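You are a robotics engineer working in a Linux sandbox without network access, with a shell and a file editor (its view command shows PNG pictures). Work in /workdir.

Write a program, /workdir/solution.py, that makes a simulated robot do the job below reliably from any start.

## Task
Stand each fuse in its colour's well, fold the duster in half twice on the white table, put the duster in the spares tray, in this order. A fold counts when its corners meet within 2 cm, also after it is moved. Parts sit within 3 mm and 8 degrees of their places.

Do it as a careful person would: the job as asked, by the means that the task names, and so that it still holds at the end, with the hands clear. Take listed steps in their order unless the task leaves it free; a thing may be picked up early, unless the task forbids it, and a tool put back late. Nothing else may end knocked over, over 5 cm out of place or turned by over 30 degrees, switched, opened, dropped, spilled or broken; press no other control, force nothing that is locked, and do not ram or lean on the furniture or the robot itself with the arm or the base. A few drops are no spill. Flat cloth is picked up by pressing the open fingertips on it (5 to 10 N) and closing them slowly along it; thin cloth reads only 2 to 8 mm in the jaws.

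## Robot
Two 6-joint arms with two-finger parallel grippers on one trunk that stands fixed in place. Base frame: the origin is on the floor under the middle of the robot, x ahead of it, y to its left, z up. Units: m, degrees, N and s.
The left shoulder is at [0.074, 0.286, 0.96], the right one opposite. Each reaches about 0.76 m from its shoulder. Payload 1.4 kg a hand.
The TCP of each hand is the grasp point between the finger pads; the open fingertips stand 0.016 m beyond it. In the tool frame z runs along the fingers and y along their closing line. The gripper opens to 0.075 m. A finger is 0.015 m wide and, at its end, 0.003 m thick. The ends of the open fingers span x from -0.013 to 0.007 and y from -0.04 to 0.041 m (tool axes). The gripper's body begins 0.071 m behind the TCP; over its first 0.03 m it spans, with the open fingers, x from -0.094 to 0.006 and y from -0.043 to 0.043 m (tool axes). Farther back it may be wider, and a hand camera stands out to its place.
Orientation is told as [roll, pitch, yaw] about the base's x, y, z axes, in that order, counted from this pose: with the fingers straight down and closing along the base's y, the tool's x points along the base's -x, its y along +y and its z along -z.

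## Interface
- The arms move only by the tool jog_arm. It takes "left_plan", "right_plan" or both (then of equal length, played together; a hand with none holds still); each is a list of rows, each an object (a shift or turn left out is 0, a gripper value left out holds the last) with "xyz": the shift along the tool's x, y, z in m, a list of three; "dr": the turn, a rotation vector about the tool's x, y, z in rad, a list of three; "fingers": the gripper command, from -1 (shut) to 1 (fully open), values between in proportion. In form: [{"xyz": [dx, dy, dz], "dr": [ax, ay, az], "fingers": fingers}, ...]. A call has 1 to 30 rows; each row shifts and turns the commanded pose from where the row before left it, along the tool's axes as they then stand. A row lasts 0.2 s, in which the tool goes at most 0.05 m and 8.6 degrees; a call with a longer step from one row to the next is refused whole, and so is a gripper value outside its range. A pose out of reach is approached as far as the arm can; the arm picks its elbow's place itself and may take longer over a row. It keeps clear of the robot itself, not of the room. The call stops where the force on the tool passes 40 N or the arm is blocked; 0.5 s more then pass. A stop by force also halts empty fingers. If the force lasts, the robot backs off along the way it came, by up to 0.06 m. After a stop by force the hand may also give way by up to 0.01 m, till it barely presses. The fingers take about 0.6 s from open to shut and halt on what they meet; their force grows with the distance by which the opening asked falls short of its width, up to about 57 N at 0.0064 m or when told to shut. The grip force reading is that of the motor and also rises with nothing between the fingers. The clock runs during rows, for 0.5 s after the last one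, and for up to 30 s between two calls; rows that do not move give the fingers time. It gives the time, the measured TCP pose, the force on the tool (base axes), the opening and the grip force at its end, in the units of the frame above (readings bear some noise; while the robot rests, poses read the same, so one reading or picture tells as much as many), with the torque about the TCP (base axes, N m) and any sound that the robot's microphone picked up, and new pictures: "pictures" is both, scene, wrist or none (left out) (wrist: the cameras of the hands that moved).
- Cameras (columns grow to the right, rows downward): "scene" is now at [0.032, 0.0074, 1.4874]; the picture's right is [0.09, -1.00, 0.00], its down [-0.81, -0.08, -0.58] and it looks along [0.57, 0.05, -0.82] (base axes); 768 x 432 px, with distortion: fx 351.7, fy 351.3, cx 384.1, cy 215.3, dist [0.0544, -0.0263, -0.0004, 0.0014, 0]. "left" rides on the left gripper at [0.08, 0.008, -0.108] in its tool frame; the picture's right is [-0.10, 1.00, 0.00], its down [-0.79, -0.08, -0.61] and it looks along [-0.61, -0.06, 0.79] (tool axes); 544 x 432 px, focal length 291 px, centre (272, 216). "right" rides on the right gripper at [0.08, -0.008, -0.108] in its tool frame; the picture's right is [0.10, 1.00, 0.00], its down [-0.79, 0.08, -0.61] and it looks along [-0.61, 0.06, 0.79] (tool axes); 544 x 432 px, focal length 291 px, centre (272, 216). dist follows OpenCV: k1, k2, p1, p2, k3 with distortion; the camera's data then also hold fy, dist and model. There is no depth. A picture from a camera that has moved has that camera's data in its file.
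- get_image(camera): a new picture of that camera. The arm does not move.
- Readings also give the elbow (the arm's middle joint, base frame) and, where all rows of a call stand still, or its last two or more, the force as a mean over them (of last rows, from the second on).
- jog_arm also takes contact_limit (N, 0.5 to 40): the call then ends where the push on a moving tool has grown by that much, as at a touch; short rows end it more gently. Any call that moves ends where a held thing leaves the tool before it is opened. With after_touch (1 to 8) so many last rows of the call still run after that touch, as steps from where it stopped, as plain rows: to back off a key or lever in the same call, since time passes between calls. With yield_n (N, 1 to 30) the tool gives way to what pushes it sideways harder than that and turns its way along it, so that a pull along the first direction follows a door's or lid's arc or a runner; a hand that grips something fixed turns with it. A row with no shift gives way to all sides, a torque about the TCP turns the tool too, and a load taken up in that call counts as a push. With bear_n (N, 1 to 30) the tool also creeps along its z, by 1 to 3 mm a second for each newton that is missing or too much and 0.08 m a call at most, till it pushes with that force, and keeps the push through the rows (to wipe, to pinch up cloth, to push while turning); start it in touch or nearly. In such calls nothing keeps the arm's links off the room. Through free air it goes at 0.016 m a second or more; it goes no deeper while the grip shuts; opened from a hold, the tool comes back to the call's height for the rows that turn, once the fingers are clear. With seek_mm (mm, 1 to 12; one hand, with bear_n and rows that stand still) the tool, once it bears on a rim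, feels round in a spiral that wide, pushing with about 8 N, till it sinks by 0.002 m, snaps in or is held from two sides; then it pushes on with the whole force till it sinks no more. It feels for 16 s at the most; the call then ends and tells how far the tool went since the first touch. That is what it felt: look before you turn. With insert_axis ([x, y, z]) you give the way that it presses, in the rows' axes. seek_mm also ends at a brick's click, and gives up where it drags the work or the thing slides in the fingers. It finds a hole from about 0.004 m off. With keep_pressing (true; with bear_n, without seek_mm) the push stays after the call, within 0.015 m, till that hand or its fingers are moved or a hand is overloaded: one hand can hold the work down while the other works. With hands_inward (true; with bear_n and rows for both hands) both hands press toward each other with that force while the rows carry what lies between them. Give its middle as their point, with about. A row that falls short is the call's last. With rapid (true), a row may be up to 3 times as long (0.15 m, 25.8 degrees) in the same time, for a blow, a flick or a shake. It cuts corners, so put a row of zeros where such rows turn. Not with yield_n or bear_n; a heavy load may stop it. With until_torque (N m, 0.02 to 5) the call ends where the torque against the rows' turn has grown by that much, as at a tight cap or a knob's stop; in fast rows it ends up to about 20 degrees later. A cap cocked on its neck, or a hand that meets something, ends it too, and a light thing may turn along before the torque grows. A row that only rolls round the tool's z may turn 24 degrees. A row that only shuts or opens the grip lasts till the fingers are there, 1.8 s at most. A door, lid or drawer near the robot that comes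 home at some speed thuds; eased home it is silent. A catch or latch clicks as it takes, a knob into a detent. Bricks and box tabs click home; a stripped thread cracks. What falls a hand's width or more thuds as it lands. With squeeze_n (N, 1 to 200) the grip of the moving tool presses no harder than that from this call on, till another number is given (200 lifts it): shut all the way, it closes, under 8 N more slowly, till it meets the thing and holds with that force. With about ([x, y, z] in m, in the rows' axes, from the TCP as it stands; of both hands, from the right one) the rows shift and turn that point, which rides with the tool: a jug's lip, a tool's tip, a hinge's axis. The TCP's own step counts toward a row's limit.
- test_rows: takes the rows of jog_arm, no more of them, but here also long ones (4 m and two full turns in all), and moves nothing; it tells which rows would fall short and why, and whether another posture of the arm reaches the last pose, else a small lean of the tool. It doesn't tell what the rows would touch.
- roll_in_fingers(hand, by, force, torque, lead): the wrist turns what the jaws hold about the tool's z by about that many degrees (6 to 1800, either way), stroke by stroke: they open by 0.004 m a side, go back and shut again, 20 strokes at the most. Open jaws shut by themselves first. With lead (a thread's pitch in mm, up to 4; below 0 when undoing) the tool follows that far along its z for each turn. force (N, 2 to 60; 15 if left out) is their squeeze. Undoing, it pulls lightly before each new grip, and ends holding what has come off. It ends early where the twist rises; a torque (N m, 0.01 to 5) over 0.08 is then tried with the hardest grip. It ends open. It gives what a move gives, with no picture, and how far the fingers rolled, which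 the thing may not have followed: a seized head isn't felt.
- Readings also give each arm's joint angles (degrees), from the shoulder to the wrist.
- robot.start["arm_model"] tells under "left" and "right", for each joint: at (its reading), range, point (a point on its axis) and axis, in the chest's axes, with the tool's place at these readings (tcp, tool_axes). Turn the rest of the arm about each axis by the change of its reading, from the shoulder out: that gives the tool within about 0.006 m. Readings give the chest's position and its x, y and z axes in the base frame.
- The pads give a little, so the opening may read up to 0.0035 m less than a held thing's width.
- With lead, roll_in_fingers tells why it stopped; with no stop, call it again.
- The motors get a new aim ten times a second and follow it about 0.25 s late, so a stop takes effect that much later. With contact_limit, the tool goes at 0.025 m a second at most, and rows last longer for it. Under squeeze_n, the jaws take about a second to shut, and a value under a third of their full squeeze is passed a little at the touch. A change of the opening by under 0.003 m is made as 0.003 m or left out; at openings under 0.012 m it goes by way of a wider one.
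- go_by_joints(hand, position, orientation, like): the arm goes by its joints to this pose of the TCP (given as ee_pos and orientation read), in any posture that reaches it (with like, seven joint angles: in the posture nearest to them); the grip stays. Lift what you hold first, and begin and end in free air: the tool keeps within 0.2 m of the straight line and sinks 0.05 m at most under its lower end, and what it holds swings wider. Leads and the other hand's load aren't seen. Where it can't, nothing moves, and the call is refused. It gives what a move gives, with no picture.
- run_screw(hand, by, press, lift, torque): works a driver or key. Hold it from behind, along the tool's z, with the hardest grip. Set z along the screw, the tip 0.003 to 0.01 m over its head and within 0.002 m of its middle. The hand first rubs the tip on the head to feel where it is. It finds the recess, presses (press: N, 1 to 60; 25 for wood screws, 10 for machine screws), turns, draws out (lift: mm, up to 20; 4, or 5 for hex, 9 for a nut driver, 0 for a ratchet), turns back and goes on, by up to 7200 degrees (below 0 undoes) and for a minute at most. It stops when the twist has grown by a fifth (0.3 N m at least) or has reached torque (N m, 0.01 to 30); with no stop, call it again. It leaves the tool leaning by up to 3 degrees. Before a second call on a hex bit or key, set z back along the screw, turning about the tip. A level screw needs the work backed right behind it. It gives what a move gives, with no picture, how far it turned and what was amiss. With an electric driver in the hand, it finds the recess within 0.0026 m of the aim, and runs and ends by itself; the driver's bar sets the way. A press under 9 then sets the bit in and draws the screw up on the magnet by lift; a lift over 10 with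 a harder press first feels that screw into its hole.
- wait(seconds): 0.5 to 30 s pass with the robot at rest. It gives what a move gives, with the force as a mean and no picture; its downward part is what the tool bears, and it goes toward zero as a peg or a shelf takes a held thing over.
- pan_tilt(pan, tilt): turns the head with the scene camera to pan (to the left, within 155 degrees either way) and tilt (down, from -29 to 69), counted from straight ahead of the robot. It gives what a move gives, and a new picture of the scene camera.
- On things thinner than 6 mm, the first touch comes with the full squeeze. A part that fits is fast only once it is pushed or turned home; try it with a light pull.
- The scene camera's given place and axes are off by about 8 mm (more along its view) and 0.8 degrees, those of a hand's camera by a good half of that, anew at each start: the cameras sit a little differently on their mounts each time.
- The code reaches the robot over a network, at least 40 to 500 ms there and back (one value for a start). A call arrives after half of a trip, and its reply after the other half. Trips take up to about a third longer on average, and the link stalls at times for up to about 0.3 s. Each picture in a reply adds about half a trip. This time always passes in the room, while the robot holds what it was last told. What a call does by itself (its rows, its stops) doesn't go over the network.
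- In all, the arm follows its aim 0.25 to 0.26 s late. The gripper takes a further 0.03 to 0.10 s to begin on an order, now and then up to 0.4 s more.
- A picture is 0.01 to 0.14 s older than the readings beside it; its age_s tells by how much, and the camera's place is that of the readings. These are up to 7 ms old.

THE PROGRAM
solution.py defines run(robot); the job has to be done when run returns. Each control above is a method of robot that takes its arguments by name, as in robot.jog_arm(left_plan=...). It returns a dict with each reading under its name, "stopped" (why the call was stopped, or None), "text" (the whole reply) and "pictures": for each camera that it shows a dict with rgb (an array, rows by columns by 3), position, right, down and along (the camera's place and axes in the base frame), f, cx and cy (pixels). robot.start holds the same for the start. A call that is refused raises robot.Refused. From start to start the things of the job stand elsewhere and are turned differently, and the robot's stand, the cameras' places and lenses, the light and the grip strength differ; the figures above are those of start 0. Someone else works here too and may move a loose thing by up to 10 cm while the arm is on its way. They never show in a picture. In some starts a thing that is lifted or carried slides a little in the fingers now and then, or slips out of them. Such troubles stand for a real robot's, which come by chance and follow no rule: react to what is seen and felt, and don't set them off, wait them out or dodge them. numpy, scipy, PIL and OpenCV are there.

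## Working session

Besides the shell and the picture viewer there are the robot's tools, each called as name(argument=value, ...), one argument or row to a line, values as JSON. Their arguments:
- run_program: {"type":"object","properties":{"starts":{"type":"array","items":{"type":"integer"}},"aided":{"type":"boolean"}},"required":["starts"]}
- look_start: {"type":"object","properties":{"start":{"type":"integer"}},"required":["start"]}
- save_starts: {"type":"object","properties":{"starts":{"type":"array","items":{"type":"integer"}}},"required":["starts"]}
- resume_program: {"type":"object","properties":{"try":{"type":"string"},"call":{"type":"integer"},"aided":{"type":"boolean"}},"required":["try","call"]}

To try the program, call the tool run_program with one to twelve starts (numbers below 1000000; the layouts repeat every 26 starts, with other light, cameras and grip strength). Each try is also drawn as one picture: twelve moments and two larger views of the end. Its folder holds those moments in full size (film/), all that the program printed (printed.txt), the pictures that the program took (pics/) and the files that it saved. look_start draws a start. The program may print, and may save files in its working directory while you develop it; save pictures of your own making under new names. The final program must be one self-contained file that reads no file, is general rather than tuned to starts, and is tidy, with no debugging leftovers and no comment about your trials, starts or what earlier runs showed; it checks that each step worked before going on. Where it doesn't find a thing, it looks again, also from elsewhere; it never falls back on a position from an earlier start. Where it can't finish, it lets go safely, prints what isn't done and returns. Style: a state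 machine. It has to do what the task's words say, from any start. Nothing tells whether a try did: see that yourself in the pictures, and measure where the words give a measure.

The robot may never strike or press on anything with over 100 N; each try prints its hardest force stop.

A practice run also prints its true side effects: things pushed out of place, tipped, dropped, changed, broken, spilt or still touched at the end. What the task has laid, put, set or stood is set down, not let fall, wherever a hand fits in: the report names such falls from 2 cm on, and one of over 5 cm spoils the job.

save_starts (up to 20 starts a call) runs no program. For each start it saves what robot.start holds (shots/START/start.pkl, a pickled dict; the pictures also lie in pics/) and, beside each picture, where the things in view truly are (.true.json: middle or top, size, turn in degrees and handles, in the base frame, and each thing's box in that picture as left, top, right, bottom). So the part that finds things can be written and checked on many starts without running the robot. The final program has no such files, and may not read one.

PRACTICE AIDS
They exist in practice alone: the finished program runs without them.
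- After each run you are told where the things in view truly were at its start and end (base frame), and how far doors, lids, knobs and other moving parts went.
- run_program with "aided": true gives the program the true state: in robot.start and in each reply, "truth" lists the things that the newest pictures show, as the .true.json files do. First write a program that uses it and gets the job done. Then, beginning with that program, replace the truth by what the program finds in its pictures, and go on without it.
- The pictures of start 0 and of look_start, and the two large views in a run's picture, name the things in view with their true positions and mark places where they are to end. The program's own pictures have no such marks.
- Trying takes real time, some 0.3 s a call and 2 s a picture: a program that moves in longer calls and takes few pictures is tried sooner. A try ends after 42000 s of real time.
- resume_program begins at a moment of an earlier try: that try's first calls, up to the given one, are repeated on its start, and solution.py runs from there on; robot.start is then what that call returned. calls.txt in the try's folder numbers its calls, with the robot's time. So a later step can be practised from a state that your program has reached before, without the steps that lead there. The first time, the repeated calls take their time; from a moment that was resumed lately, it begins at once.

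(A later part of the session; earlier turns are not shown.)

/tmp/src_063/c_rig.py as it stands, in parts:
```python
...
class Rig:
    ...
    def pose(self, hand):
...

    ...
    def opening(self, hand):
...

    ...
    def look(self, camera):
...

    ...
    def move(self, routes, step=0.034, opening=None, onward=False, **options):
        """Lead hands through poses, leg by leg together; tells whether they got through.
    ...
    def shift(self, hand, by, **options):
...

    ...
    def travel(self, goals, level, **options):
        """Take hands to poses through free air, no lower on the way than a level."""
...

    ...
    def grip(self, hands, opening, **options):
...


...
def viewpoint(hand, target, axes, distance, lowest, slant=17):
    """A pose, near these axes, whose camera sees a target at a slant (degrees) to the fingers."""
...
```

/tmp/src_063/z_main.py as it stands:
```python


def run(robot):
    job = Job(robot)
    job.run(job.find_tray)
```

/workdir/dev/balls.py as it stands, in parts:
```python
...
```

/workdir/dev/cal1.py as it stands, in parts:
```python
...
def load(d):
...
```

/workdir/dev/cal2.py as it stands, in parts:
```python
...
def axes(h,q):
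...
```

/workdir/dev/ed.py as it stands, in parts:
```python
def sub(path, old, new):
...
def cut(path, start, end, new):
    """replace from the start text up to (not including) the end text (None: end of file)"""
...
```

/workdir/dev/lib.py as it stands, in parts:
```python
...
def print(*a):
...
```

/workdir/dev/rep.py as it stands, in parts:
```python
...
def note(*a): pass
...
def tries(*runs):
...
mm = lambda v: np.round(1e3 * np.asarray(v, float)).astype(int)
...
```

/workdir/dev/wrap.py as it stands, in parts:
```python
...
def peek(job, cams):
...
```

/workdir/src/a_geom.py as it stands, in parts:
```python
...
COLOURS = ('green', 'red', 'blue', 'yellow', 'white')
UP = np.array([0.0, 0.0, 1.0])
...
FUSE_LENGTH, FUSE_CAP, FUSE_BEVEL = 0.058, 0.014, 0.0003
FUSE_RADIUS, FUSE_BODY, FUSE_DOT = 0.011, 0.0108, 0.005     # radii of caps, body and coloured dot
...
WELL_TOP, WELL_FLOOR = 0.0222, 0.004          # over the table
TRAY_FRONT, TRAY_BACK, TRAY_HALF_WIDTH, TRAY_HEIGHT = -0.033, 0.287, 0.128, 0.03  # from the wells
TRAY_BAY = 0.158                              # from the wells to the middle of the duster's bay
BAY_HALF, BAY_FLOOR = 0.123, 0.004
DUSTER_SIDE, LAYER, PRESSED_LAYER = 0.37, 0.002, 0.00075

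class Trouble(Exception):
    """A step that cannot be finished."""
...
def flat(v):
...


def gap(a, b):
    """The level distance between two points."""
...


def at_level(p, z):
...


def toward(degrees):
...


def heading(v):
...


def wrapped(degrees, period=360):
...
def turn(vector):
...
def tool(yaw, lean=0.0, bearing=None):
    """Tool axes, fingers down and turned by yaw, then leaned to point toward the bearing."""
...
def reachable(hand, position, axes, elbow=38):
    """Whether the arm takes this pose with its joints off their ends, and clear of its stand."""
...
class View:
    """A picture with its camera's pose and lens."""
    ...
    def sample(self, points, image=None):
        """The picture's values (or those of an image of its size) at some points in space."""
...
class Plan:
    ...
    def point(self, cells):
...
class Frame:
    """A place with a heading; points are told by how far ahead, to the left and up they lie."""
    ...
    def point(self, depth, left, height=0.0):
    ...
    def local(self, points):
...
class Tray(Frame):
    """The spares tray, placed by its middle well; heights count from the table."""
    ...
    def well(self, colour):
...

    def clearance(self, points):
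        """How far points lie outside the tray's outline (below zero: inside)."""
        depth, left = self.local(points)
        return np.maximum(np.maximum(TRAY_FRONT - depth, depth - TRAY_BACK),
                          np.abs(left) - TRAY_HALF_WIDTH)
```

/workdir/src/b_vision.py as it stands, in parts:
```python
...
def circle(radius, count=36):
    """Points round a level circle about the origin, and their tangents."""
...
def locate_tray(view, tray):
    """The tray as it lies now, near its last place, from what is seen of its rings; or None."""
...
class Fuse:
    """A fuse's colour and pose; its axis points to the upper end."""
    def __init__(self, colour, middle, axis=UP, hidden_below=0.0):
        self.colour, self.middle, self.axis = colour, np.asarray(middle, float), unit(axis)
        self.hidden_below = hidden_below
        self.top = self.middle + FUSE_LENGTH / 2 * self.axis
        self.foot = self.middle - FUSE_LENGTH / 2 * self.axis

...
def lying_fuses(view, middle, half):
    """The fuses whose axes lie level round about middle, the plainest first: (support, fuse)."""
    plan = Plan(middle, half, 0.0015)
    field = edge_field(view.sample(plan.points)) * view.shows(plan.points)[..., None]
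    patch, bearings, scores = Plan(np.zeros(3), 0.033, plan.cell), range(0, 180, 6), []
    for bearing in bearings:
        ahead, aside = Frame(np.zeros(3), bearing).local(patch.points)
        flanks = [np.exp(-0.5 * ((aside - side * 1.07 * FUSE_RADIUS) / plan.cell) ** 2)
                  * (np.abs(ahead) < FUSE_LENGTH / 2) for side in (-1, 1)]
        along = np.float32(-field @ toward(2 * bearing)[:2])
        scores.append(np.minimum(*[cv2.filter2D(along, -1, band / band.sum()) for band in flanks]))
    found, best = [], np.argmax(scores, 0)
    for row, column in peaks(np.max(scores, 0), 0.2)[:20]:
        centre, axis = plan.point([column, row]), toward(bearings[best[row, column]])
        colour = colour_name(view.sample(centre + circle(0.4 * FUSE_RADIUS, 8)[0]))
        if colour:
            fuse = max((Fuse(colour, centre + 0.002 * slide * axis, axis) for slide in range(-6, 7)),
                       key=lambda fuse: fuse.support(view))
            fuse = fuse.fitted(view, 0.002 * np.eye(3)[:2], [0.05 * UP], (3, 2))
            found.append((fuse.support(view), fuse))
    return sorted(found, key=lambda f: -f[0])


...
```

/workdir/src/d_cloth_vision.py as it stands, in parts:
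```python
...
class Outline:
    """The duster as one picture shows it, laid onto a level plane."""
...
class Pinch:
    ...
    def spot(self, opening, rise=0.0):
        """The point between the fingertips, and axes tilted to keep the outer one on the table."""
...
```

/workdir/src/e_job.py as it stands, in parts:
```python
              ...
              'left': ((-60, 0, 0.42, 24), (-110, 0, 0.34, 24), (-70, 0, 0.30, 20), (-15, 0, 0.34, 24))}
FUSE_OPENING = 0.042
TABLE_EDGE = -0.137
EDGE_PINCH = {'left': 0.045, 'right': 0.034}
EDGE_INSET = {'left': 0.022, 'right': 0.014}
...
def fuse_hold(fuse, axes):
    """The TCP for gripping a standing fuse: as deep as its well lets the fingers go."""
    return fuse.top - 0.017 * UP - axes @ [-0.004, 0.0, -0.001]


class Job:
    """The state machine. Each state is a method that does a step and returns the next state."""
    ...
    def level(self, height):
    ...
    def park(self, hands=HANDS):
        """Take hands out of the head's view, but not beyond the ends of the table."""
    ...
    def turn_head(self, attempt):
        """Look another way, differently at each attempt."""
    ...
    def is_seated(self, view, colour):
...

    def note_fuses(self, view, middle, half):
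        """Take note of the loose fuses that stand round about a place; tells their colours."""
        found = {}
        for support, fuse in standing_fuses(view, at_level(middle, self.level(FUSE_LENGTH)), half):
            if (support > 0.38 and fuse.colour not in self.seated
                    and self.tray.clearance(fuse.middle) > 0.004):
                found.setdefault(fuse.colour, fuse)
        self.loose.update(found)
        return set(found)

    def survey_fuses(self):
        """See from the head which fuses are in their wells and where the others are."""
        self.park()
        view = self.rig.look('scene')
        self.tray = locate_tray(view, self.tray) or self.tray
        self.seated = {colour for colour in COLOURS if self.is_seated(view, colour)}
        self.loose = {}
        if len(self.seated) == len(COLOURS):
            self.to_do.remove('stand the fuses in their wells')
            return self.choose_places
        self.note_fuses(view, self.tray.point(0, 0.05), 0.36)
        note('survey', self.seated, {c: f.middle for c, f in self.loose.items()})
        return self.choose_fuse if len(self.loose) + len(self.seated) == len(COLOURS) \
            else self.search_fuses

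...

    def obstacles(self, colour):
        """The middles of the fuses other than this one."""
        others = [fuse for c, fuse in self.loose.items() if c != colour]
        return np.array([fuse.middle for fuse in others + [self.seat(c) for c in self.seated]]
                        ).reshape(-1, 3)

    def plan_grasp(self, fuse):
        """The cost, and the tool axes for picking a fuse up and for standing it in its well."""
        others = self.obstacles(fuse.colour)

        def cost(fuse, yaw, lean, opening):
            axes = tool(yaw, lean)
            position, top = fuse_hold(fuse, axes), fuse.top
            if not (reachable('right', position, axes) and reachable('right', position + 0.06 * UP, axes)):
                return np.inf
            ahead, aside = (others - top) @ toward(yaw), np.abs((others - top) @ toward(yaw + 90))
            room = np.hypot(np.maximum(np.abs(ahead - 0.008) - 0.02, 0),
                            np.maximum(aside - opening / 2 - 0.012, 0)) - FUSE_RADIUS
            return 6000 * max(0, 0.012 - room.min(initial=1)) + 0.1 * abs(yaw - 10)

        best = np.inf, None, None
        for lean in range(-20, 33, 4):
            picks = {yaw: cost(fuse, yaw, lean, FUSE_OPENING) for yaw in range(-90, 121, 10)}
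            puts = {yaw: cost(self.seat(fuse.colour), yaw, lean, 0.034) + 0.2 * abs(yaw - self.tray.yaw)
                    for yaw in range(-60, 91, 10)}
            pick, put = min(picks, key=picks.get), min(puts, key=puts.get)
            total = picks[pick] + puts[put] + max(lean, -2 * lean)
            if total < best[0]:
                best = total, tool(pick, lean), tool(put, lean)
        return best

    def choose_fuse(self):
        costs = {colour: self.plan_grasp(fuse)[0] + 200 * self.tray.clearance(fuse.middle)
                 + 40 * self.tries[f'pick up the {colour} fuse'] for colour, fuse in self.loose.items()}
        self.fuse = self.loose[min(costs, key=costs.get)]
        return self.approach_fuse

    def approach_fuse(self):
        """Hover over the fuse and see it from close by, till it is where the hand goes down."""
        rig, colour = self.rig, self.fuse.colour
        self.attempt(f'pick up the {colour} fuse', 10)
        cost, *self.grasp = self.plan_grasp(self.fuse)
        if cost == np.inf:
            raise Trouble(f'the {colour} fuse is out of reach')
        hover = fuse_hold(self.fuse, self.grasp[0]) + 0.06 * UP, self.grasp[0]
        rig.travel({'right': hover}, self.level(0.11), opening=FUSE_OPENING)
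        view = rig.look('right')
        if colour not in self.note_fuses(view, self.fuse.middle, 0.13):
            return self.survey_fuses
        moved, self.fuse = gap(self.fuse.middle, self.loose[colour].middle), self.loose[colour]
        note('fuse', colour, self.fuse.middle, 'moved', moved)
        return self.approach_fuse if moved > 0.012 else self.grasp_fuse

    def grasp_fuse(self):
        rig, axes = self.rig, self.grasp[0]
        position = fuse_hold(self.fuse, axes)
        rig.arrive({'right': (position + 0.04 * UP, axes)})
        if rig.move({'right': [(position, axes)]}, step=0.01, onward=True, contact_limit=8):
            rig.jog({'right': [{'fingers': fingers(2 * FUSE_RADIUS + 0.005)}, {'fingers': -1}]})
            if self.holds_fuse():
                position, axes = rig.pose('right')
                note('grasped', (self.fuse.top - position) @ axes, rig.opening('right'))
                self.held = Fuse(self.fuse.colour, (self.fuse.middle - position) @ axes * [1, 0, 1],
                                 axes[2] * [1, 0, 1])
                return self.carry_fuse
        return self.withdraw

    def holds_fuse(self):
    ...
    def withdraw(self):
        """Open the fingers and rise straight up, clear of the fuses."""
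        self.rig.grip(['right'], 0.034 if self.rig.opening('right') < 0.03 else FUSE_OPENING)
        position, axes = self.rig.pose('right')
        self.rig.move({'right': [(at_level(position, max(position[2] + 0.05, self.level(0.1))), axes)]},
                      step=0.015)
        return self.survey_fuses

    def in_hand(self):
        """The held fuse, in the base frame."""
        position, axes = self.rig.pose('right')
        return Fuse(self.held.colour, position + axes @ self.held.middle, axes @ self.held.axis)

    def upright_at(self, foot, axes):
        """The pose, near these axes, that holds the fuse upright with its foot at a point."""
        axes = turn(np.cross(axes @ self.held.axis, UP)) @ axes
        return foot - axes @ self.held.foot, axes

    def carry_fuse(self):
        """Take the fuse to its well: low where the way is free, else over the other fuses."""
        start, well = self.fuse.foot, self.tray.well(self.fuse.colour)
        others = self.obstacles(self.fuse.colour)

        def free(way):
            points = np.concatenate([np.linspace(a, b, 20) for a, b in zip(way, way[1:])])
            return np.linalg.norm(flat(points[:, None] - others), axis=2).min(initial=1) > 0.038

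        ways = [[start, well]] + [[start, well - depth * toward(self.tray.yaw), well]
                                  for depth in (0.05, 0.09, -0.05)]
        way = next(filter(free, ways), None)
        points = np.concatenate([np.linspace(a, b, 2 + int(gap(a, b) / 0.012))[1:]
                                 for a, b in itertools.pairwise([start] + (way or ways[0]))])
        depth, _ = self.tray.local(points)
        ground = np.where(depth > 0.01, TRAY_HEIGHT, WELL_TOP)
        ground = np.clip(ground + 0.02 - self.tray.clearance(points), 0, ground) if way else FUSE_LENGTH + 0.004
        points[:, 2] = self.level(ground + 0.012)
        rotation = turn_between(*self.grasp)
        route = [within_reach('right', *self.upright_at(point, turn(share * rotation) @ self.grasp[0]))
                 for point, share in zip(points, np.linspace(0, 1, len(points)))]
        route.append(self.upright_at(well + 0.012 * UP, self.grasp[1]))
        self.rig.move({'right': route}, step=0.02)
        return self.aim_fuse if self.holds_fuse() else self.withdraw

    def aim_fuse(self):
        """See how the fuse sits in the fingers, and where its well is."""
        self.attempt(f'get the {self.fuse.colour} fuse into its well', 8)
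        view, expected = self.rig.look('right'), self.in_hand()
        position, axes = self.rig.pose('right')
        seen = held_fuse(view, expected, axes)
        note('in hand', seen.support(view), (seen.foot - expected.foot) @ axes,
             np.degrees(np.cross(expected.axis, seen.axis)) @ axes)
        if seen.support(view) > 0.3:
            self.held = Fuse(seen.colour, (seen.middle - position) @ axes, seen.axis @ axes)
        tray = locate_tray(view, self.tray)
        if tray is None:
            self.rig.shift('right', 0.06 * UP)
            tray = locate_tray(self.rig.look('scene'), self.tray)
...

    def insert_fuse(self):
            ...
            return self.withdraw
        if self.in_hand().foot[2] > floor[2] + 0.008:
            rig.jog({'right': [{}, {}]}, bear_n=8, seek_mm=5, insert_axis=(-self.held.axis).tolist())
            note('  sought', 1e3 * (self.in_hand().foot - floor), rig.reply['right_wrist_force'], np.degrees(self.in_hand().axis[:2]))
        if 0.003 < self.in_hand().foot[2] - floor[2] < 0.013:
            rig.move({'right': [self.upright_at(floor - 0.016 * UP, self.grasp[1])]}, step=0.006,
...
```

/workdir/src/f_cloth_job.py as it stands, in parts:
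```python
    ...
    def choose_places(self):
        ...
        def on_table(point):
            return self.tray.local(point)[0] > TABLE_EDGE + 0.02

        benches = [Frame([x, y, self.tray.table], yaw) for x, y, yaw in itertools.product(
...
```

```bash
cd /workdir && cat > /tmp/e1.py <<'EOF'
from ed import *
sub('a', '''    def clearance(self, points):''', '''    def ground(self, point):
        """The height that a thing rests at there: on the block with the wells, or on the table."""
        return WELL_TOP if self.clearance(point) < 0 and self.local(point)[0] < -TRAY_FRONT else 0

    def clearance(self, points):''')
sub('b', "        self.hidden_below = hidden_below\n", "        self.hidden_below, self.lies = hidden_below, abs(self.axis[2]) < 0.1\n")
sub('b', """            found.append((fuse.support(view), fuse))
    return sorted""", """            body, *caps = [view.sample(fuse.middle + along * fuse.axis + 0.009 * UP + circle(0.004, 8)[0]).mean(0)
                           for along in (0, -0.022, 0.022)]
            if all(np.ptp(cap) < 0.3 * cap.max() and (colour != 'white' or cap.sum() < 0.92 * body.sum())
                   for cap in caps):
                found.append((0.8 * fuse.support(view), fuse))
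    return sorted""")
sub('e', '''    """The TCP for gripping a standing fuse: as deep as its well lets the fingers go."""
    return fuse.top - 0.017 * UP - axes @ [-0.004, 0.0, -0.001]
''', '''    """The TCP for gripping a fuse: as deep as its well lets the fingers go, or the ground."""
    hold = fuse.middle + 0.0085 * UP if fuse.lies else fuse.top - 0.017 * UP
    return hold + axes @ [0.004, 0.0, 0.001]
''')
cut('e', "    def note_fuses(", "    def obstacles(", '''    def note_fuses(self, view, middle, half, wanted=COLOURS, fallen=False):
        """Take note of the fuses round about a place that stand on the table, and, if asked, of
        those that have fallen over or onto the tray; tells their colours."""
        kinds = [(find, height, ground) for ground in (0, WELL_TOP)
                 for find, height in ((standing_fuses, FUSE_LENGTH), (lying_fuses, FUSE_RADIUS))]
        seen = [(support, fuse) for find, height, ground in (kinds if fallen else kinds[:1])
                for support, fuse in find(view, at_level(middle, self.level(ground + height)), half)
                if support > 0.38 and fuse.colour in set(wanted) - self.seated
                and self.tray.ground(fuse.middle) == ground and self.tray.over_table(fuse.middle)]
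        note('  fuses', [(s, f.colour, f.lies, f.middle) for s, f in seen] if fallen else '')
        found = {fuse.colour: fuse for _, fuse in sorted(seen, key=lambda entry: entry[0])}
        self.loose.update(found)
        return set(found)

    def missing(self):
        return set(COLOURS) - self.seated - set(self.loose)

    def survey_fuses(self):
        """See from the head which fuses are in their wells and where the others are."""
        self.park()
        view = self.rig.look('scene')
        self.tray = locate_tray(view, self.tray) or self.tray
        self.seated = {colour for colour in COLOURS if self.is_seated(view, colour)}
        self.note_fuses(view, self.tray.point(0, 0.05), 0.36)
        note('survey', self.seated, {c: f.middle for c, f in self.loose.items()})
        return self.search_fuses if self.missing() else self.choose_fuse

    def search_fuses(self):
        """Look for the fuses that the head doesn't see with the right hand's camera."""
        attempt = self.attempt('find all the fuses', 14)
        for depth, left in SEARCH_PLACES:
            target = self.tray.point(depth, left)
            poses = [viewpoint('right', target, tool(yaw), 0.28, self.level(0.13), 20)
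                     for yaw in np.roll((0, 45, -45, 80), 1 - attempt)]
            if any(poses) and self.missing():
                self.rig.travel({'right': next(filter(None, poses))}, self.level(0.13))
                view = self.rig.look('right')
                self.seated |= {colour for colour in self.missing() if self.is_seated(view, colour)}
                self.note_fuses(view, target, 0.25, self.missing(), fallen=True)
        if self.loose or not self.missing():
            return self.choose_fuse
        self.turn_head(attempt)
        return self.survey_fuses

''')
sub('e', "FUSE_OPENING = 0.042\nTABLE_EDGE = -0.137\n", "# Where to look for a fuse, from the middle well: ahead, to the left.\nSEARCH_PLACES = ((-0.09, 0), (-0.09, -0.14), (0.03, -0.14), (0.02, 0), (-0.09, 0.16), (0.05, 0.22), (0.16, 0), (-0.05, 0.36))\nFUSE_OPENING = 0.042\n")
sub('a', "BAY_HALF, BAY_FLOOR = 0.123, 0.004\n", "TABLE_FRONT, TABLE_BACK, TABLE_RIGHT, TABLE_LEFT = -0.137, 0.46, -0.22, 0.8      # from the middle well\n")
sub('a', "    def ground(self, point):", '''    def over_table(self, point, margin=0.0):
        depth, left = self.local(point)
        return min(depth - TABLE_FRONT, TABLE_BACK - depth, left - TABLE_RIGHT, TABLE_LEFT - left) > margin

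    def ground(self, point):''')
sub('f', "            return self.tray.local(point)[0] > TABLE_EDGE + 0.02\n", "            return self.tray.over_table(point, 0.02)\n")
sub('e', """        others = self.obstacles(fuse.colour)

        def cost(""", """        others = self.obstacles(fuse.colour)
        yaws = wrapped(heading(fuse.axis) + np.array([0, 180])) if fuse.lies else range(-90, 121, 10)

        def cost(""")
sub('e', "for yaw in range(-90, 121, 10)}", "for yaw in yaws}")
sub('e', "            position, top = fuse_hold(fuse, axes), fuse.top\n", "            position = fuse_hold(fuse, axes)\n")
sub('e', "            ahead, aside = (others - top) @ toward(yaw), np.abs((others - top) @ toward(yaw + 90))\n", "            ahead, aside = Frame(fuse.middle, yaw).local(others)\n")
sub('e', "np.maximum(aside - opening / 2", "np.maximum(np.abs(aside) - opening / 2")
sub('e', """    def choose_fuse(self):
        costs = {colour: self.plan_grasp(fuse)[0] + 200 * self.tray.clearance(fuse.middle)
""", """    def choose_fuse(self):
        self.loose = {colour: fuse for colour, fuse in self.loose.items() if colour not in self.seated}
        if not self.loose and self.missing():
            return self.search_fuses
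        if not self.loose:
            self.to_do.remove('stand the fuses in their wells')
            return self.choose_places
        costs = {colour: self.plan_grasp(fuse)[0] + 200 * self.tray.clearance(fuse.middle)
""")
sub('e', """        if not self.loose and self.missing():
            return self.search_fuses
""", "")
sub('e', "        if self.loose or not self.missing():", "        if set(self.loose) - self.seated or not self.missing():")
sub('e', """        if colour not in self.note_fuses(view, self.fuse.middle, 0.13):
            return self.survey_fuses
""", """        del self.loose[colour]
        if not (colour in self.note_fuses(view, self.fuse.middle, 0.13)
                or self.note_fuses(view, self.fuse.middle, 0.13, [colour], fallen=True)):
            return self.search_fuses
""")
sub('e', """        hover = fuse_hold(self.fuse, self.grasp[0]) + 0.06 * UP, self.grasp[0]
""", """        hover = fuse_hold(self.fuse, self.grasp[0]) + (0.08 if self.fuse.lies else 0.06) * UP, self.grasp[0]
""")
sub('e', """                                 axes[2] * [1, 0, 1])
                return self.carry_fuse
""", """                                 self.fuse.axis @ axes * [1, 0, 1])
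                return self.stand_fuse if self.fuse.lies else self.carry_fuse
""")
sub('e', """                      step=0.015)
        return self.survey_fuses
""", '''                      step=0.015)
        del self.loose[self.fuse.colour]
        return self.survey_fuses

    def stand_fuse(self):
        """Lay a fallen fuse down where there is room, take it slantwise, and turn it upright."""
        def room(spot):
            swept = np.linspace(spot.point(-0.11, 0), spot.point(0.11, 0), 9)
            return np.linalg.norm(flat(swept[:, None] - things), axis=2).min(initial=self.tray.clearance(swept).min())

        def poses(spot):
            laid = turn(np.radians(spot.yaw + 90 - heading(self.grasp[0][:, 1])) * UP) @ self.grasp[0]
            hold = (0.0075 * UP - 0.022 * toward(spot.yaw)) @ tool(spot.yaw, 40)
            stages = (FUSE_RADIUS, 40), (0.04, 40), (0.04, 0), (0.04, -50), (FUSE_LENGTH / 2, -50)
            return [(spot.point(0, 0, FUSE_RADIUS) - laid @ self.held.middle, laid)] + [
                (spot.point(0, 0, height) + tool(spot.yaw, lean) @ hold, tool(spot.yaw, lean))
                for height, lean in stages]

        rig = self.rig
        things = np.vstack([self.obstacles(self.fuse.colour), Outline(rig.look('scene'), self.tray.point(0.1, 0.5)).rim])
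        spots = [Frame(self.tray.point(depth, left), yaw) for depth, left, yaw in itertools.product(
            np.arange(-0.07, 0.15, 0.04), (0.21, 0.25, 0.29), range(-90, 151, 20))]
        way = next((way for way in map(poses, sorted(spots, key=room, reverse=True))
                    if all(reachable('right', *pose) for pose in way)), None)
        if way is None:
            raise Trouble(f'there is no room to stand the {self.fuse.colour} fuse up')
        note('  stand at', self.tray.local(way[0][0]), heading(way[0][1][:, 1]) - 90)
        rig.travel({'right': (way[0][0] + 0.015 * UP, way[0][1])}, self.level(0.09), step=0.02)
        rig.move({'right': way[:1]}, step=0.008)
        rig.grip(['right'], 0.034)
        rig.move({'right': [(way[1][0] + 0.004 * UP, way[1][1])]}, step=0.008)
        rig.move({'right': way[1:2]})
        rig.grip(['right'], 0)
        note('  regrasped', rig.opening('right'), 1e3 * (rig.pose('right')[0] - way[1][0]), peek(self, ['right', 'scene']))
        if self.holds_fuse():
            rig.move({'right': way[2:5]}, step=0.012)
            rig.move({'right': way[5:]}, step=0.006)
            note('  stood', 1e3 * (rig.pose('right')[0] - way[5][0]), peek(self, ['right', 'scene']))
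        return self.withdraw
''')
sub('e', """        tray = locate_tray(view, self.tray)
        if tray is None:""", """        sunk = self.level(WELL_TOP) - self.in_hand().foot[2]
        if sunk > 0:
            self.rig.shift('right', (sunk + 0.012) * UP, step=0.01)
            return self.aim_fuse if self.holds_fuse() else self.withdraw
        tray = locate_tray(view, self.tray)
        if tray is None:""")
sub('e', "fuse into its well', 8)", "fuse into its well', 12)")
sub('e', """        if 0.003 < self.in_hand().foot[2] - floor[2] < 0.013:""", """        astray = gap(self.in_hand().foot, floor) > 0.007
        if not astray and 0.003 < self.in_hand().foot[2] - floor[2] < 0.013:""")
sub('e', """        if self.in_hand().foot[2] > floor[2] + 0.008:
            rig.move({'right': [self.upright_at(well + 0.012""", """        if astray or self.in_hand().foot[2] > floor[2] + 0.008:
            rig.move({'right': [self.upright_at(well + 0.012""")
EOF
PYTHONPATH=/workdir/dev python /tmp/e1.py && cat dev/ed.py && cat > dev/w3.py <<'EOF'
KNOCK = 0
TABLE = [dict(), dict(KNOCK=1), dict(KNOCK=2)]
def carry_fuse(self, old=Job.carry_fuse):
    k = len(self.seated)
    if KNOCK and k in (1, 3) and not self.tries['knock', k]:
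        self.tries['knock', k] = 1; rig = self.rig
        if KNOCK == 2 and k == 3:
            old(self); rig.move({'right': [self.upright_at(self.tray.well(self.fuse.colour) - 0.02 * toward(self.tray.yaw) + 0.004 * UP, self.grasp[1])]})
        p, a = rig.pose('right'); foot = self.in_hand().foot
        R = turn(np.radians(30) * toward(self.tray.yaw + (90 if k == 3 and KNOCK == 2 else 150)))
        rig.move({'right': [(foot + 0.006 * UP + R @ (p - foot), R @ a)]}, step=0.01)
        return self.withdraw
    return old(self)
Job.carry_fuse = carry_fuse
EOF
python dev/build.py extra=w2,w3 && V=0 python dev/mock.py 3 | tail -3; V=0 python dev/mock.py 3 c | tail -3
```

```text
def sub(path, old, new):
    path = path if '/' in path else __import__('glob').glob(f'/workdir/src/{path}_*.py')[0]
    s = open(path).read(); assert s.count(old) == 1, (path, old[:60], s.count(old)); open(path, 'w').write(s.replace(old, new))
def cut(path, start, end, new):
    """replace from the start text up to (not including) the end text (None: end of file)"""
    path = path if '/' in path else __import__('glob').glob(f'/workdir/src/{path}_*.py')[0]
    s = open(path).read(); assert s.count(start) == 1, (start, s.count(start)); i = s.index(start); j = len(s) if end is None else s.index(end, i + 1)
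    open(path, 'w').write(s[:i] + new + s[j:])
2000 lines
Stopped: could not find the duster
Not done: fold the duster twice; put the duster in the tray
time 11.26827359199524
The job is done.
time 15.359241724014282
```

```bash
cd /workdir && cat > /tmp/q.py <<'EOF'
exec(open('/workdir/dev/rep.py').read())
import json,time
class Stop(Exception): pass
def note(*a):
    if 'stand at' in a[0]: print(s,mm(a[1]),round(a[2]),end=' | '); raise Stop
for s in (0,2,6,9,12,21,23):
    d=f'/workdir/shots/{s}'
    st=pickle.load(open(d+'/start.pkl','rb')); tr={}
    for f in glob.glob(d+'/pics/*.true.json'):
        for t in json.load(open(f))['things']: tr[t['name']+('T' if 'top' in t else '')]=t
    t=tr['spares trayT']; yaw=t['yaw']+90; o=at_level(np.array(t['top'])-0.158*toward(yaw),0.7622)
    j=Job.__new__(Job); j.tray=Tray(o,yaw,COLOURS); j.seated=set(); j.loose={c:Fuse(c,tr[c+' spare fuse']['centre']) for c in COLOURS if c+' spare fuse' in tr}
    w=tr['white tableT']; print('table',mm(j.tray.local(w['top'])),w['size'],w['yaw']+90-yaw,end=' ')
    class R: look=lambda s,c: View(st['pictures']['scene'])
    j.rig=R(); j.fuse=j.loose['green']; j.grasp=[tool(30),tool(0)]; j.held=Fuse('green',[-0.004,0,0.0075],[1,0,0])
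    t0=time.time()
    try: j.stand_fuse()
    except Stop: print(round(time.time()-t0,1))
EOF
python /tmp/q.py
```

```text
table [164 299] [1.06, 0.59] 0.0 0 [-72 294] -50 | 0.2
table [162 300] [1.06, 0.59] 0.0 2 [-68 286] -230 | 0.2
table [165 300] [1.06, 0.59] 0.0 6 [  8 293] -50 | 0.2
table [162 299] [1.06, 0.59] 0.0 9 [  8 293] -50 | 0.2
table [164 299] [1.06, 0.59] 0.0 12 [ 48 293] -50 | 0.2
table [162 300] [1.06, 0.59] 0.0 21 [  8 293] -50 | 0.2
table [164 300] [1.06, 0.59] 0.0 23 [-72 253] -50 | 0.2
```

```bash
cd /workdir && sed -i 's/-0.137, 0.46, -0.22, 0.8 /-0.137, 0.46, -0.23, 0.83/' src/a_geom.py && python dev/build.py extra=w2,w3 && cp -r src /tmp/src_065
```

```text
2000 lines
```

run_program(
  starts=[489,491,492,493,483,477,495,498,500,523,528,532],
  aided=true,
)

```text
start 489: the program ran to its end; ended at 531 s after 191 calls; force stops 0; side effects: none; picture: runs/065_start489/film.png
truly, at the start (base frame, m): green spare fuse middle [0.276, -0.317, 0.769], turned -78.0 degrees; red spare fuse middle [0.289, -0.129, 0.769], turned -100.0 degrees; blue spare fuse middle [0.366, -0.522, 0.769], turned -104.0 degrees; yellow spare fuse middle [0.236, -0.159, 0.769], turned -85.0 degrees; white spare fuse middle [0.256, -0.412, 0.769], turned -71.0 degrees; duster middle [0.447, 0.17, 0.762], its own corners [[0.39, 0.258, 0.741], [0.367, 0.13, 0.768], [0.424, 0.069, 0.741], [0.558, 0.284, 0.741]], 29% lying open; white table top [0.497, -0.039, 0.74], turned -85.0 degrees; spares tray top [0.519, -0.338, 0.744], turned -85.0 degrees; spares tray middle [0.488, -0.341, 0.755], turned -85.0 degrees
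truly, at the end (base frame, m): green spare fuse middle [0.371, -0.268, 0.773], turned -98.0 degrees; red spare fuse middle [0.348, -0.292, 0.791], turned -141.0 degrees; blue spare fuse middle [0.361, -0.351, 0.773], turned -105.0 degrees; yellow spare fuse middle [0.236, -0.159, 0.769], turned -85.0 degrees; white spare fuse middle [0.256, -0.412, 0.769], turned -71.0 degrees; duster middle [0.447, 0.17, 0.762], its own corners [[0.39, 0.258, 0.741], [0.367, 0.13, 0.768], [0.424, 0.069, 0.741], [0.558, 0.284, 0.741]], 29% lying open; white table top [0.497, -0.039, 0.74], turned -85.0 degrees; spares tray top [0.518, -0.338, 0.744], turned -85.0 degrees; spares tray middle [0.488, -0.34, 0.755], turned -85.0 degrees
Stopped: could not get the red fuse into its well
Not done: stand the fuses in their wells; fold the duster twice; put the duster in the tray

start 491: the program ran to its end; ended at 1040 s after 489 calls; force stops 0; side effects: none; picture: runs/065_start491/film.png
truly, at the start (base frame, m): green spare fuse middle [0.413, -0.256, 0.769], turned -87.0 degrees; red spare fuse middle [0.463, -0.034, 0.769], turned -60.0 degrees; blue spare fuse middle [0.441, -0.379, 0.769], turned -74.0 degrees; yellow spare fuse middle [0.423, -0.125, 0.769], turned -63.0 degrees; white spare fuse middle [0.44, -0.297, 0.769], turned -100.0 degrees; duster middle [0.571, 0.246, 0.762], its own corners [[0.508, 0.33, 0.741], [0.493, 0.201, 0.768], [0.555, 0.144, 0.741], [0.674, 0.368, 0.741]], 29% lying open; white table top [0.636, 0.041, 0.74], turned -81.0 degrees; spares tray top [0.677, -0.256, 0.744], turned -81.0 degrees; spares tray middle [0.647, -0.26, 0.755], turned -81.0 degrees
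truly, at the end (base frame, m): green spare fuse middle [0.506, -0.179, 0.773], turned -87.0 degrees; red spare fuse middle [0.514, -0.228, 0.773], turned -49.0 degrees; blue spare fuse middle [0.521, -0.279, 0.773], turned -73.0 degrees; yellow spare fuse middle [0.529, -0.33, 0.773], turned -64.0 degrees; white spare fuse middle [0.549, -0.378, 0.782], turned -93.0 degrees; duster middle [0.673, -0.268, 0.752], its own corners [[0.693, -0.173, 0.747], [0.579, -0.177, 0.745], [0.574, -0.188, 0.747], [0.628, -0.153, 0.745]], 27% lying open; white table top [0.636, 0.041, 0.74], turned -81.0 degrees; spares tray top [0.678, -0.255, 0.744], turned -81.0 degrees; spares tray middle [0.647, -0.26, 0.755], turned -81.0 degrees
The job is done.

start 492: the program ran to its end; ended at 588 s after 299 calls; force stops 0; side effects: none; picture: runs/065_start492/film.png
truly, at the start (base frame, m): green spare fuse middle [0.336, -0.287, 0.769], turned -56.0 degrees; red spare fuse middle [0.423, -0.072, 0.769], turned -63.0 degrees; blue spare fuse middle [0.425, -0.457, 0.769], turned -111.0 degrees; yellow spare fuse middle [0.32, -0.238, 0.769], turned -75.0 degrees; white spare fuse middle [0.369, -0.385, 0.769], turned -67.0 degrees; duster middle [0.444, 0.236, 0.762], its own corners [[0.374, 0.314, 0.741], [0.372, 0.184, 0.768], [0.439, 0.132, 0.741], [0.535, 0.367, 0.741]], 29% lying open; white table top [0.529, 0.039, 0.74], turned -76.0 degrees; spares tray top [0.6, -0.253, 0.744], turned -76.0 degrees; spares tray middle [0.57, -0.261, 0.755], turned -76.0 degrees
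truly, at the end (base frame, m): green spare fuse middle [0.421, -0.193, 0.773], turned -15.0 degrees; red spare fuse middle [0.433, -0.243, 0.773], turned -63.0 degrees; blue spare fuse middle [0.447, -0.291, 0.773], turned -111.0 degrees; yellow spare fuse middle [0.459, -0.341, 0.773], turned -75.0 degrees; white spare fuse middle [0.472, -0.392, 0.773], turned -68.0 degrees; duster middle [0.597, -0.264, 0.749], its own corners [[0.508, -0.183, 0.746], [0.505, -0.178, 0.747], [0.503, -0.183, 0.749], [0.507, -0.185, 0.745]], 25% lying open; white table top [0.529, 0.039, 0.74], turned -76.0 degrees; spares tray top [0.6, -0.253, 0.744], turned -76.0 degrees; spares tray middle [0.57, -0.261, 0.755], turned -76.0 degrees
The job is done.

start 493: the program ran to its end; ended at 563 s after 260 calls; force stops 0; side effects: none; picture: runs/065_start493/film.png
truly, at the start (base frame, m): green spare fuse middle [0.304, -0.293, 0.769], turned -62.0 degrees; red spare fuse middle [0.294, -0.14, 0.769], turned -75.0 degrees; blue spare fuse middle [0.301, -0.429, 0.769], turned -63.0 degrees; yellow spare fuse middle [0.299, -0.229, 0.769], turned -84.0 degrees; white spare fuse middle [0.286, -0.374, 0.769], turned -77.0 degrees; duster middle [0.443, 0.202, 0.762], its own corners [[0.381, 0.286, 0.741], [0.365, 0.157, 0.768], [0.426, 0.099, 0.741], [0.547, 0.323, 0.741]], 29% lying open; white table top [0.506, -0.004, 0.74], turned -82.0 degrees; spares tray top [0.547, -0.301, 0.744], turned -82.0 degrees; spares tray middle [0.516, -0.305, 0.755], turned -82.0 degrees
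truly, at the end (base frame, m): green spare fuse middle [0.375, -0.222, 0.773], turned -62.0 degrees; red spare fuse middle [0.383, -0.274, 0.773], turned -95.0 degrees; blue spare fuse middle [0.39, -0.324, 0.773], turned -23.0 degrees; yellow spare fuse middle [0.397, -0.375, 0.773], turned -105.0 degrees; white spare fuse middle [0.405, -0.426, 0.773], turned -118.0 degrees; duster middle [0.543, -0.308, 0.749], its own corners [[0.451, -0.247, 0.746], [0.441, -0.222, 0.745], [0.443, -0.221, 0.746], [0.452, -0.249, 0.745]], 27% lying open; white table top [0.506, -0.004, 0.74], turned -82.0 degrees; spares tray top [0.547, -0.301, 0.744], turned -82.0 degrees; spares tray middle [0.516, -0.305, 0.755], turned -82.0 degrees
The job is done.

start 483: the program ran to its end; ended at 549 s after 214 calls; force stops 0; side effects: none; picture: runs/065_start483/film.png
truly, at the start (base frame, m): green spare fuse middle [0.32, -0.288, 0.769], turned -56.0 degrees; red spare fuse middle [0.3, -0.082, 0.769], turned -102.0 degrees; blue spare fuse middle [0.361, -0.422, 0.769], turned -104.0 degrees; yellow spare fuse middle [0.318, -0.231, 0.769], turned -62.0 degrees; white spare fuse middle [0.347, -0.367, 0.769], turned -88.0 degrees; duster middle [0.415, 0.23, 0.762], its own corners [[0.344, 0.307, 0.741], [0.344, 0.177, 0.768], [0.411, 0.127, 0.741], [0.504, 0.363, 0.741]], 29% lying open; white table top [0.503, 0.034, 0.74], turned -75.0 degrees; spares tray top [0.578, -0.256, 0.744], turned -75.0 degrees; spares tray middle [0.548, -0.264, 0.755], turned -75.0 degrees
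truly, at the end (base frame, m): green spare fuse middle [0.398, -0.198, 0.773], turned -57.0 degrees; red spare fuse middle [0.399, -0.247, 0.791], turned -102.0 degrees; blue spare fuse middle [0.425, -0.297, 0.773], turned -105.0 degrees; yellow spare fuse middle [0.439, -0.346, 0.773], turned -62.0 degrees; white spare fuse middle [0.452, -0.397, 0.773], turned -89.0 degrees; duster middle [0.415, 0.23, 0.762], its own corners [[0.344, 0.307, 0.741], [0.344, 0.177, 0.768], [0.411, 0.127, 0.741], [0.504, 0.363, 0.741]], 29% lying open; white table top [0.503, 0.034, 0.74], turned -75.0 degrees; spares tray top [0.578, -0.256, 0.744], turned -75.0 degrees; spares tray middle [0.548, -0.264, 0.755], turned -75.0 degrees
Stopped: could not get the red fuse into its well
Not done: stand the fuses in their wells; fold the duster twice; put the duster in the tray

start 477: the program ran to its end; ended at 714 s after 327 calls; force stops 0; side effects: none; picture: runs/065_start477/film.png
truly, at the start (base frame, m): green spare fuse middle [0.271, -0.331, 0.769], turned -81.0 degrees; red spare fuse middle [0.283, -0.128, 0.769], turned -116.0 degrees; blue spare fuse middle [0.303, -0.453, 0.769], turned -103.0 degrees; yellow spare fuse middle [0.26, -0.198, 0.769], turned -113.0 degrees; white spare fuse middle [0.3, -0.408, 0.769], turned -74.0 degrees; duster middle [0.437, 0.182, 0.762], its own corners [[0.376, 0.267, 0.741], [0.359, 0.138, 0.768], [0.42, 0.08, 0.741], [0.542, 0.303, 0.741]], 29% lying open; white table top [0.5, -0.024, 0.74], turned -82.0 degrees; spares tray top [0.538, -0.321, 0.744], turned -82.0 degrees; spares tray middle [0.507, -0.326, 0.755], turned -82.0 degrees
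truly, at the end (base frame, m): green spare fuse middle [0.367, -0.241, 0.773], turned -132.0 degrees; red spare fuse middle [0.374, -0.292, 0.773], turned -146.0 degrees; blue spare fuse middle [0.381, -0.343, 0.773], turned -114.0 degrees; yellow spare fuse middle [0.389, -0.393, 0.773], turned -163.0 degrees; white spare fuse middle [0.396, -0.445, 0.773], turned -124.0 degrees; duster middle [0.533, -0.33, 0.75], its own corners [[0.441, -0.264, 0.746], [0.438, -0.235, 0.745], [0.439, -0.239, 0.748], [0.443, -0.266, 0.745]], 26% lying open; white table top [0.5, -0.024, 0.74], turned -82.0 degrees; spares tray top [0.538, -0.321, 0.744], turned -82.0 degrees; spares tray middle [0.507, -0.325, 0.755], turned -82.0 degrees
The job is done.

start 495: the program ran to its end; ended at 270 s after 98 calls; force stops 0; side effects: none; picture: runs/065_start495/film.png
truly, at the start (base frame, m): green spare fuse middle [0.306, -0.33, 0.769], turned -76.0 degrees; red spare fuse middle [0.301, -0.127, 0.769], turned -52.0 degrees; blue spare fuse middle [0.342, -0.467, 0.769], turned -68.0 degrees; yellow spare fuse middle [0.304, -0.233, 0.769], turned -93.0 degrees; white spare fuse middle [0.323, -0.42, 0.769], turned -92.0 degrees; duster middle [0.469, 0.184, 0.762], its own corners [[0.407, 0.269, 0.741], [0.392, 0.139, 0.768], [0.453, 0.082, 0.741], [0.573, 0.306, 0.741]], 29% lying open; white table top [0.533, -0.021, 0.74], turned -81.0 degrees; spares tray top [0.574, -0.318, 0.744], turned -81.0 degrees; spares tray middle [0.544, -0.323, 0.755], turned -81.0 degrees
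truly, at the end (base frame, m): green spare fuse middle [0.306, -0.33, 0.769], turned -76.0 degrees; red spare fuse middle [0.301, -0.127, 0.769], turned -52.0 degrees; blue spare fuse middle [0.342, -0.467, 0.769], turned -68.0 degrees; yellow spare fuse middle [0.412, -0.384, 0.791], turned -92.0 degrees; white spare fuse middle [0.323, -0.42, 0.769], turned -92.0 degrees; duster middle [0.469, 0.184, 0.762], its own corners [[0.407, 0.269, 0.741], [0.392, 0.139, 0.768], [0.453, 0.082, 0.741], [0.573, 0.306, 0.741]], 29% lying open; white table top [0.533, -0.021, 0.74], turned -81.0 degrees; spares tray top [0.574, -0.318, 0.744], turned -81.0 degrees; spares tray middle [0.544, -0.323, 0.755], turned -81.0 degrees
Stopped: could not get the yellow fuse into its well
Not done: stand the fuses in their wells; fold the duster twice; put the duster in the tray

start 498: the program ran to its end; ended at 779 s after 409 calls; force stops 0; side effects: spare green on the floor; picture: runs/065_start498/film.png
truly, at the start (base frame, m): green spare fuse middle [0.323, -0.283, 0.769], turned -110.0 degrees; red spare fuse middle [0.284, -0.19, 0.769], turned -66.0 degrees; blue spare fuse middle [0.373, -0.461, 0.769], turned -56.0 degrees; yellow spare fuse middle [0.292, -0.111, 0.769], turned -104.0 degrees; white spare fuse middle [0.33, -0.337, 0.769], turned -80.0 degrees; duster middle [0.428, 0.215, 0.762], its own corners [[0.36, 0.296, 0.741], [0.353, 0.166, 0.768], [0.418, 0.112, 0.741], [0.524, 0.343, 0.741]], 29% lying open; white table top [0.504, 0.014, 0.74], turned -78.0 degrees; spares tray top [0.563, -0.28, 0.744], turned -78.0 degrees; spares tray middle [0.532, -0.286, 0.755], turned -78.0 degrees
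truly, at the end (base frame, m): green spare fuse middle [0.419, -0.145, 0.011], turned -50.0 degrees; red spare fuse middle [0.397, -0.263, 0.773], turned -89.0 degrees; blue spare fuse middle [0.408, -0.313, 0.773], turned -56.0 degrees; yellow spare fuse middle [0.419, -0.362, 0.773], turned 73.0 degrees; white spare fuse middle [0.43, -0.412, 0.773], turned -85.0 degrees; duster middle [0.428, 0.215, 0.762], its own corners [[0.36, 0.296, 0.741], [0.353, 0.166, 0.768], [0.418, 0.112, 0.741], [0.524, 0.343, 0.741]], 29% lying open; white table top [0.504, 0.014, 0.74], turned -78.0 degrees; spares tray top [0.563, -0.28, 0.744], turned -78.0 degrees; spares tray middle [0.533, -0.286, 0.755], turned -78.0 degrees
Stopped: could not find all the fuses
Not done: stand the fuses in their wells; fold the duster twice; put the duster in the tray

start 500: the program ran to its end; ended at 500 s after 246 calls; force stops 0; side effects: none; picture: runs/065_start500/film.png
truly, at the start (base frame, m): green spare fuse middle [0.244, -0.33, 0.769], turned -75.0 degrees; red spare fuse middle [0.279, -0.18, 0.769], turned -113.0 degrees; blue spare fuse middle [0.249, -0.452, 0.769], turned -67.0 degrees; yellow spare fuse middle [0.251, -0.22, 0.769], turned -80.0 degrees; white spare fuse middle [0.25, -0.405, 0.769], turned -85.0 degrees; duster middle [0.451, 0.155, 0.762], its own corners [[0.396, 0.244, 0.741], [0.37, 0.117, 0.768], [0.426, 0.054, 0.741], [0.565, 0.267, 0.741]], 29% lying open; white table top [0.497, -0.055, 0.74], turned -86.0 degrees; spares tray top [0.511, -0.355, 0.744], turned -86.0 degrees; spares tray middle [0.48, -0.357, 0.755], turned -86.0 degrees
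truly, at the end (base frame, m): green spare fuse middle [0.347, -0.262, 0.773], turned -26.0 degrees; red spare fuse middle [0.35, -0.314, 0.773], turned -133.0 degrees; blue spare fuse middle [0.354, -0.364, 0.773], turned -126.0 degrees; yellow spare fuse middle [0.263, -0.189, 0.751], turned -23.0 degrees; white spare fuse middle [0.359, -0.467, 0.773], turned -135.0 degrees; duster middle [0.451, 0.155, 0.762], its own corners [[0.396, 0.244, 0.741], [0.37, 0.117, 0.768], [0.426, 0.054, 0.741], [0.565, 0.267, 0.741]], 29% lying open; white table top [0.497, -0.055, 0.74], turned -86.0 degrees; spares tray top [0.511, -0.355, 0.744], turned -86.0 degrees; spares tray middle [0.48, -0.357, 0.755], turned -86.0 degrees
Stopped: could not find all the fuses
Not done: stand the fuses in their wells; fold the duster twice; put the duster in the tray

start 523: the program ran to its end; ended at 789 s after 427 calls; force stops 0; side effects: none; picture: runs/065_start523/film.png
truly, at the start (base frame, m): green spare fuse middle [0.298, -0.284, 0.769], turned -94.0 degrees; red spare fuse middle [0.269, -0.168, 0.769], turned -86.0 degrees; blue spare fuse middle [0.311, -0.423, 0.769], turned -100.0 degrees; yellow spare fuse middle [0.285, -0.218, 0.769], turned -92.0 degrees; white spare fuse middle [0.3, -0.333, 0.769], turned -75.0 degrees; duster middle [0.479, 0.199, 0.762], its own corners [[0.423, 0.288, 0.741], [0.398, 0.16, 0.768], [0.455, 0.098, 0.741], [0.592, 0.312, 0.741]], 29% lying open; white table top [0.527, -0.01, 0.74], turned -86.0 degrees; spares tray top [0.545, -0.31, 0.744], turned -86.0 degrees; spares tray middle [0.514, -0.312, 0.755], turned -86.0 degrees
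truly, at the end (base frame, m): green spare fuse middle [0.38, -0.22, 0.773], turned 92.0 degrees; red spare fuse middle [0.384, -0.271, 0.773], turned -146.0 degrees; blue spare fuse middle [0.387, -0.321, 0.773], turned -100.0 degrees; yellow spare fuse middle [0.391, -0.372, 0.773], turned 111.0 degrees; white spare fuse middle [0.394, -0.424, 0.773], turned -75.0 degrees; duster middle [0.538, -0.305, 0.749], its own corners [[0.43, -0.249, 0.745], [0.422, -0.254, 0.745], [0.424, -0.258, 0.75], [0.445, -0.242, 0.745]], 27% lying open; white table top [0.527, -0.01, 0.74], turned -86.0 degrees; spares tray top [0.545, -0.31, 0.744], turned -86.0 degrees; spares tray middle [0.514, -0.312, 0.755], turned -86.0 degrees
The job is done.

start 528: the program ran to its end; ended at 745 s after 329 calls; force stops 0; side effects: none; picture: runs/065_start528/film.png
truly, at the start (base frame, m): green spare fuse middle [0.317, -0.218, 0.769], turned -60.0 degrees; red spare fuse middle [0.285, -0.092, 0.769], turned -85.0 degrees; blue spare fuse middle [0.364, -0.336, 0.769], turned -61.0 degrees; yellow spare fuse middle [0.292, -0.139, 0.769], turned -83.0 degrees; white spare fuse middle [0.337, -0.283, 0.769], turned -91.0 degrees; duster middle [0.402, 0.316, 0.762], its own corners [[0.329, 0.391, 0.741], [0.331, 0.261, 0.768], [0.4, 0.212, 0.741], [0.488, 0.45, 0.741]], 29% lying open; white table top [0.493, 0.121, 0.74], turned -74.0 degrees; spares tray top [0.575, -0.167, 0.744], turned -74.0 degrees; spares tray middle [0.545, -0.176, 0.755], turned -74.0 degrees
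truly, at the end (base frame, m): green spare fuse middle [0.393, -0.113, 0.773], turned -61.0 degrees; red spare fuse middle [0.408, -0.163, 0.773], turned -136.0 degrees; blue spare fuse middle [0.423, -0.212, 0.773], turned -62.0 degrees; yellow spare fuse middle [0.427, -0.259, 0.791], turned -167.0 degrees; white spare fuse middle [0.451, -0.31, 0.773], turned -56.0 degrees; duster middle [0.402, 0.316, 0.762], its own corners [[0.329, 0.391, 0.741], [0.331, 0.261, 0.768], [0.4, 0.212, 0.741], [0.488, 0.45, 0.741]], 29% lying open; white table top [0.493, 0.121, 0.74], turned -74.0 degrees; spares tray top [0.574, -0.167, 0.744], turned -74.0 degrees; spares tray middle [0.545, -0.176, 0.755], turned -74.0 degrees
Stopped: could not get the yellow fuse into its well
Not done: stand the fuses in their wells; fold the duster twice; put the duster in the tray

start 532: the program ran to its end; ended at 670 s after 349 calls; force stops 0; side effects: none; picture: runs/065_start532/film.png
truly, at the start (base frame, m): green spare fuse middle [0.278, -0.248, 0.769], turned -93.0 degrees; red spare fuse middle [0.289, -0.133, 0.769], turned -97.0 degrees; blue spare fuse middle [0.327, -0.425, 0.769], turned -71.0 degrees; yellow spare fuse middle [0.294, -0.201, 0.769], turned -89.0 degrees; white spare fuse middle [0.289, -0.311, 0.769], turned -88.0 degrees; duster middle [0.431, 0.251, 0.762], its own corners [[0.367, 0.334, 0.741], [0.355, 0.205, 0.768], [0.417, 0.148, 0.741], [0.533, 0.374, 0.741]], 29% lying open; white table top [0.499, 0.047, 0.74], turned -80.0 degrees; spares tray top [0.545, -0.249, 0.744], turned -80.0 degrees; spares tray middle [0.514, -0.254, 0.755], turned -80.0 degrees
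truly, at the end (base frame, m): green spare fuse middle [0.371, -0.173, 0.773], turned -133.0 degrees; red spare fuse middle [0.38, -0.224, 0.773], turned 21.0 degrees; blue spare fuse middle [0.389, -0.273, 0.773], turned -71.0 degrees; yellow spare fuse middle [0.397, -0.324, 0.773], turned -109.0 degrees; white spare fuse middle [0.501, -0.37, 0.755], turned 100.0 degrees; duster middle [0.431, 0.251, 0.762], its own corners [[0.367, 0.334, 0.741], [0.355, 0.205, 0.768], [0.417, 0.148, 0.741], [0.533, 0.374, 0.741]], 29% lying open; white table top [0.499, 0.047, 0.74], turned -80.0 degrees; spares tray top [0.545, -0.248, 0.744], turned -80.0 degrees; spares tray middle [0.514, -0.253, 0.755], turned -80.0 degrees
Stopped: could not find all the fuses
Not done: stand the fuses in their wells; fold the duster twice; put the duster in the tray
```

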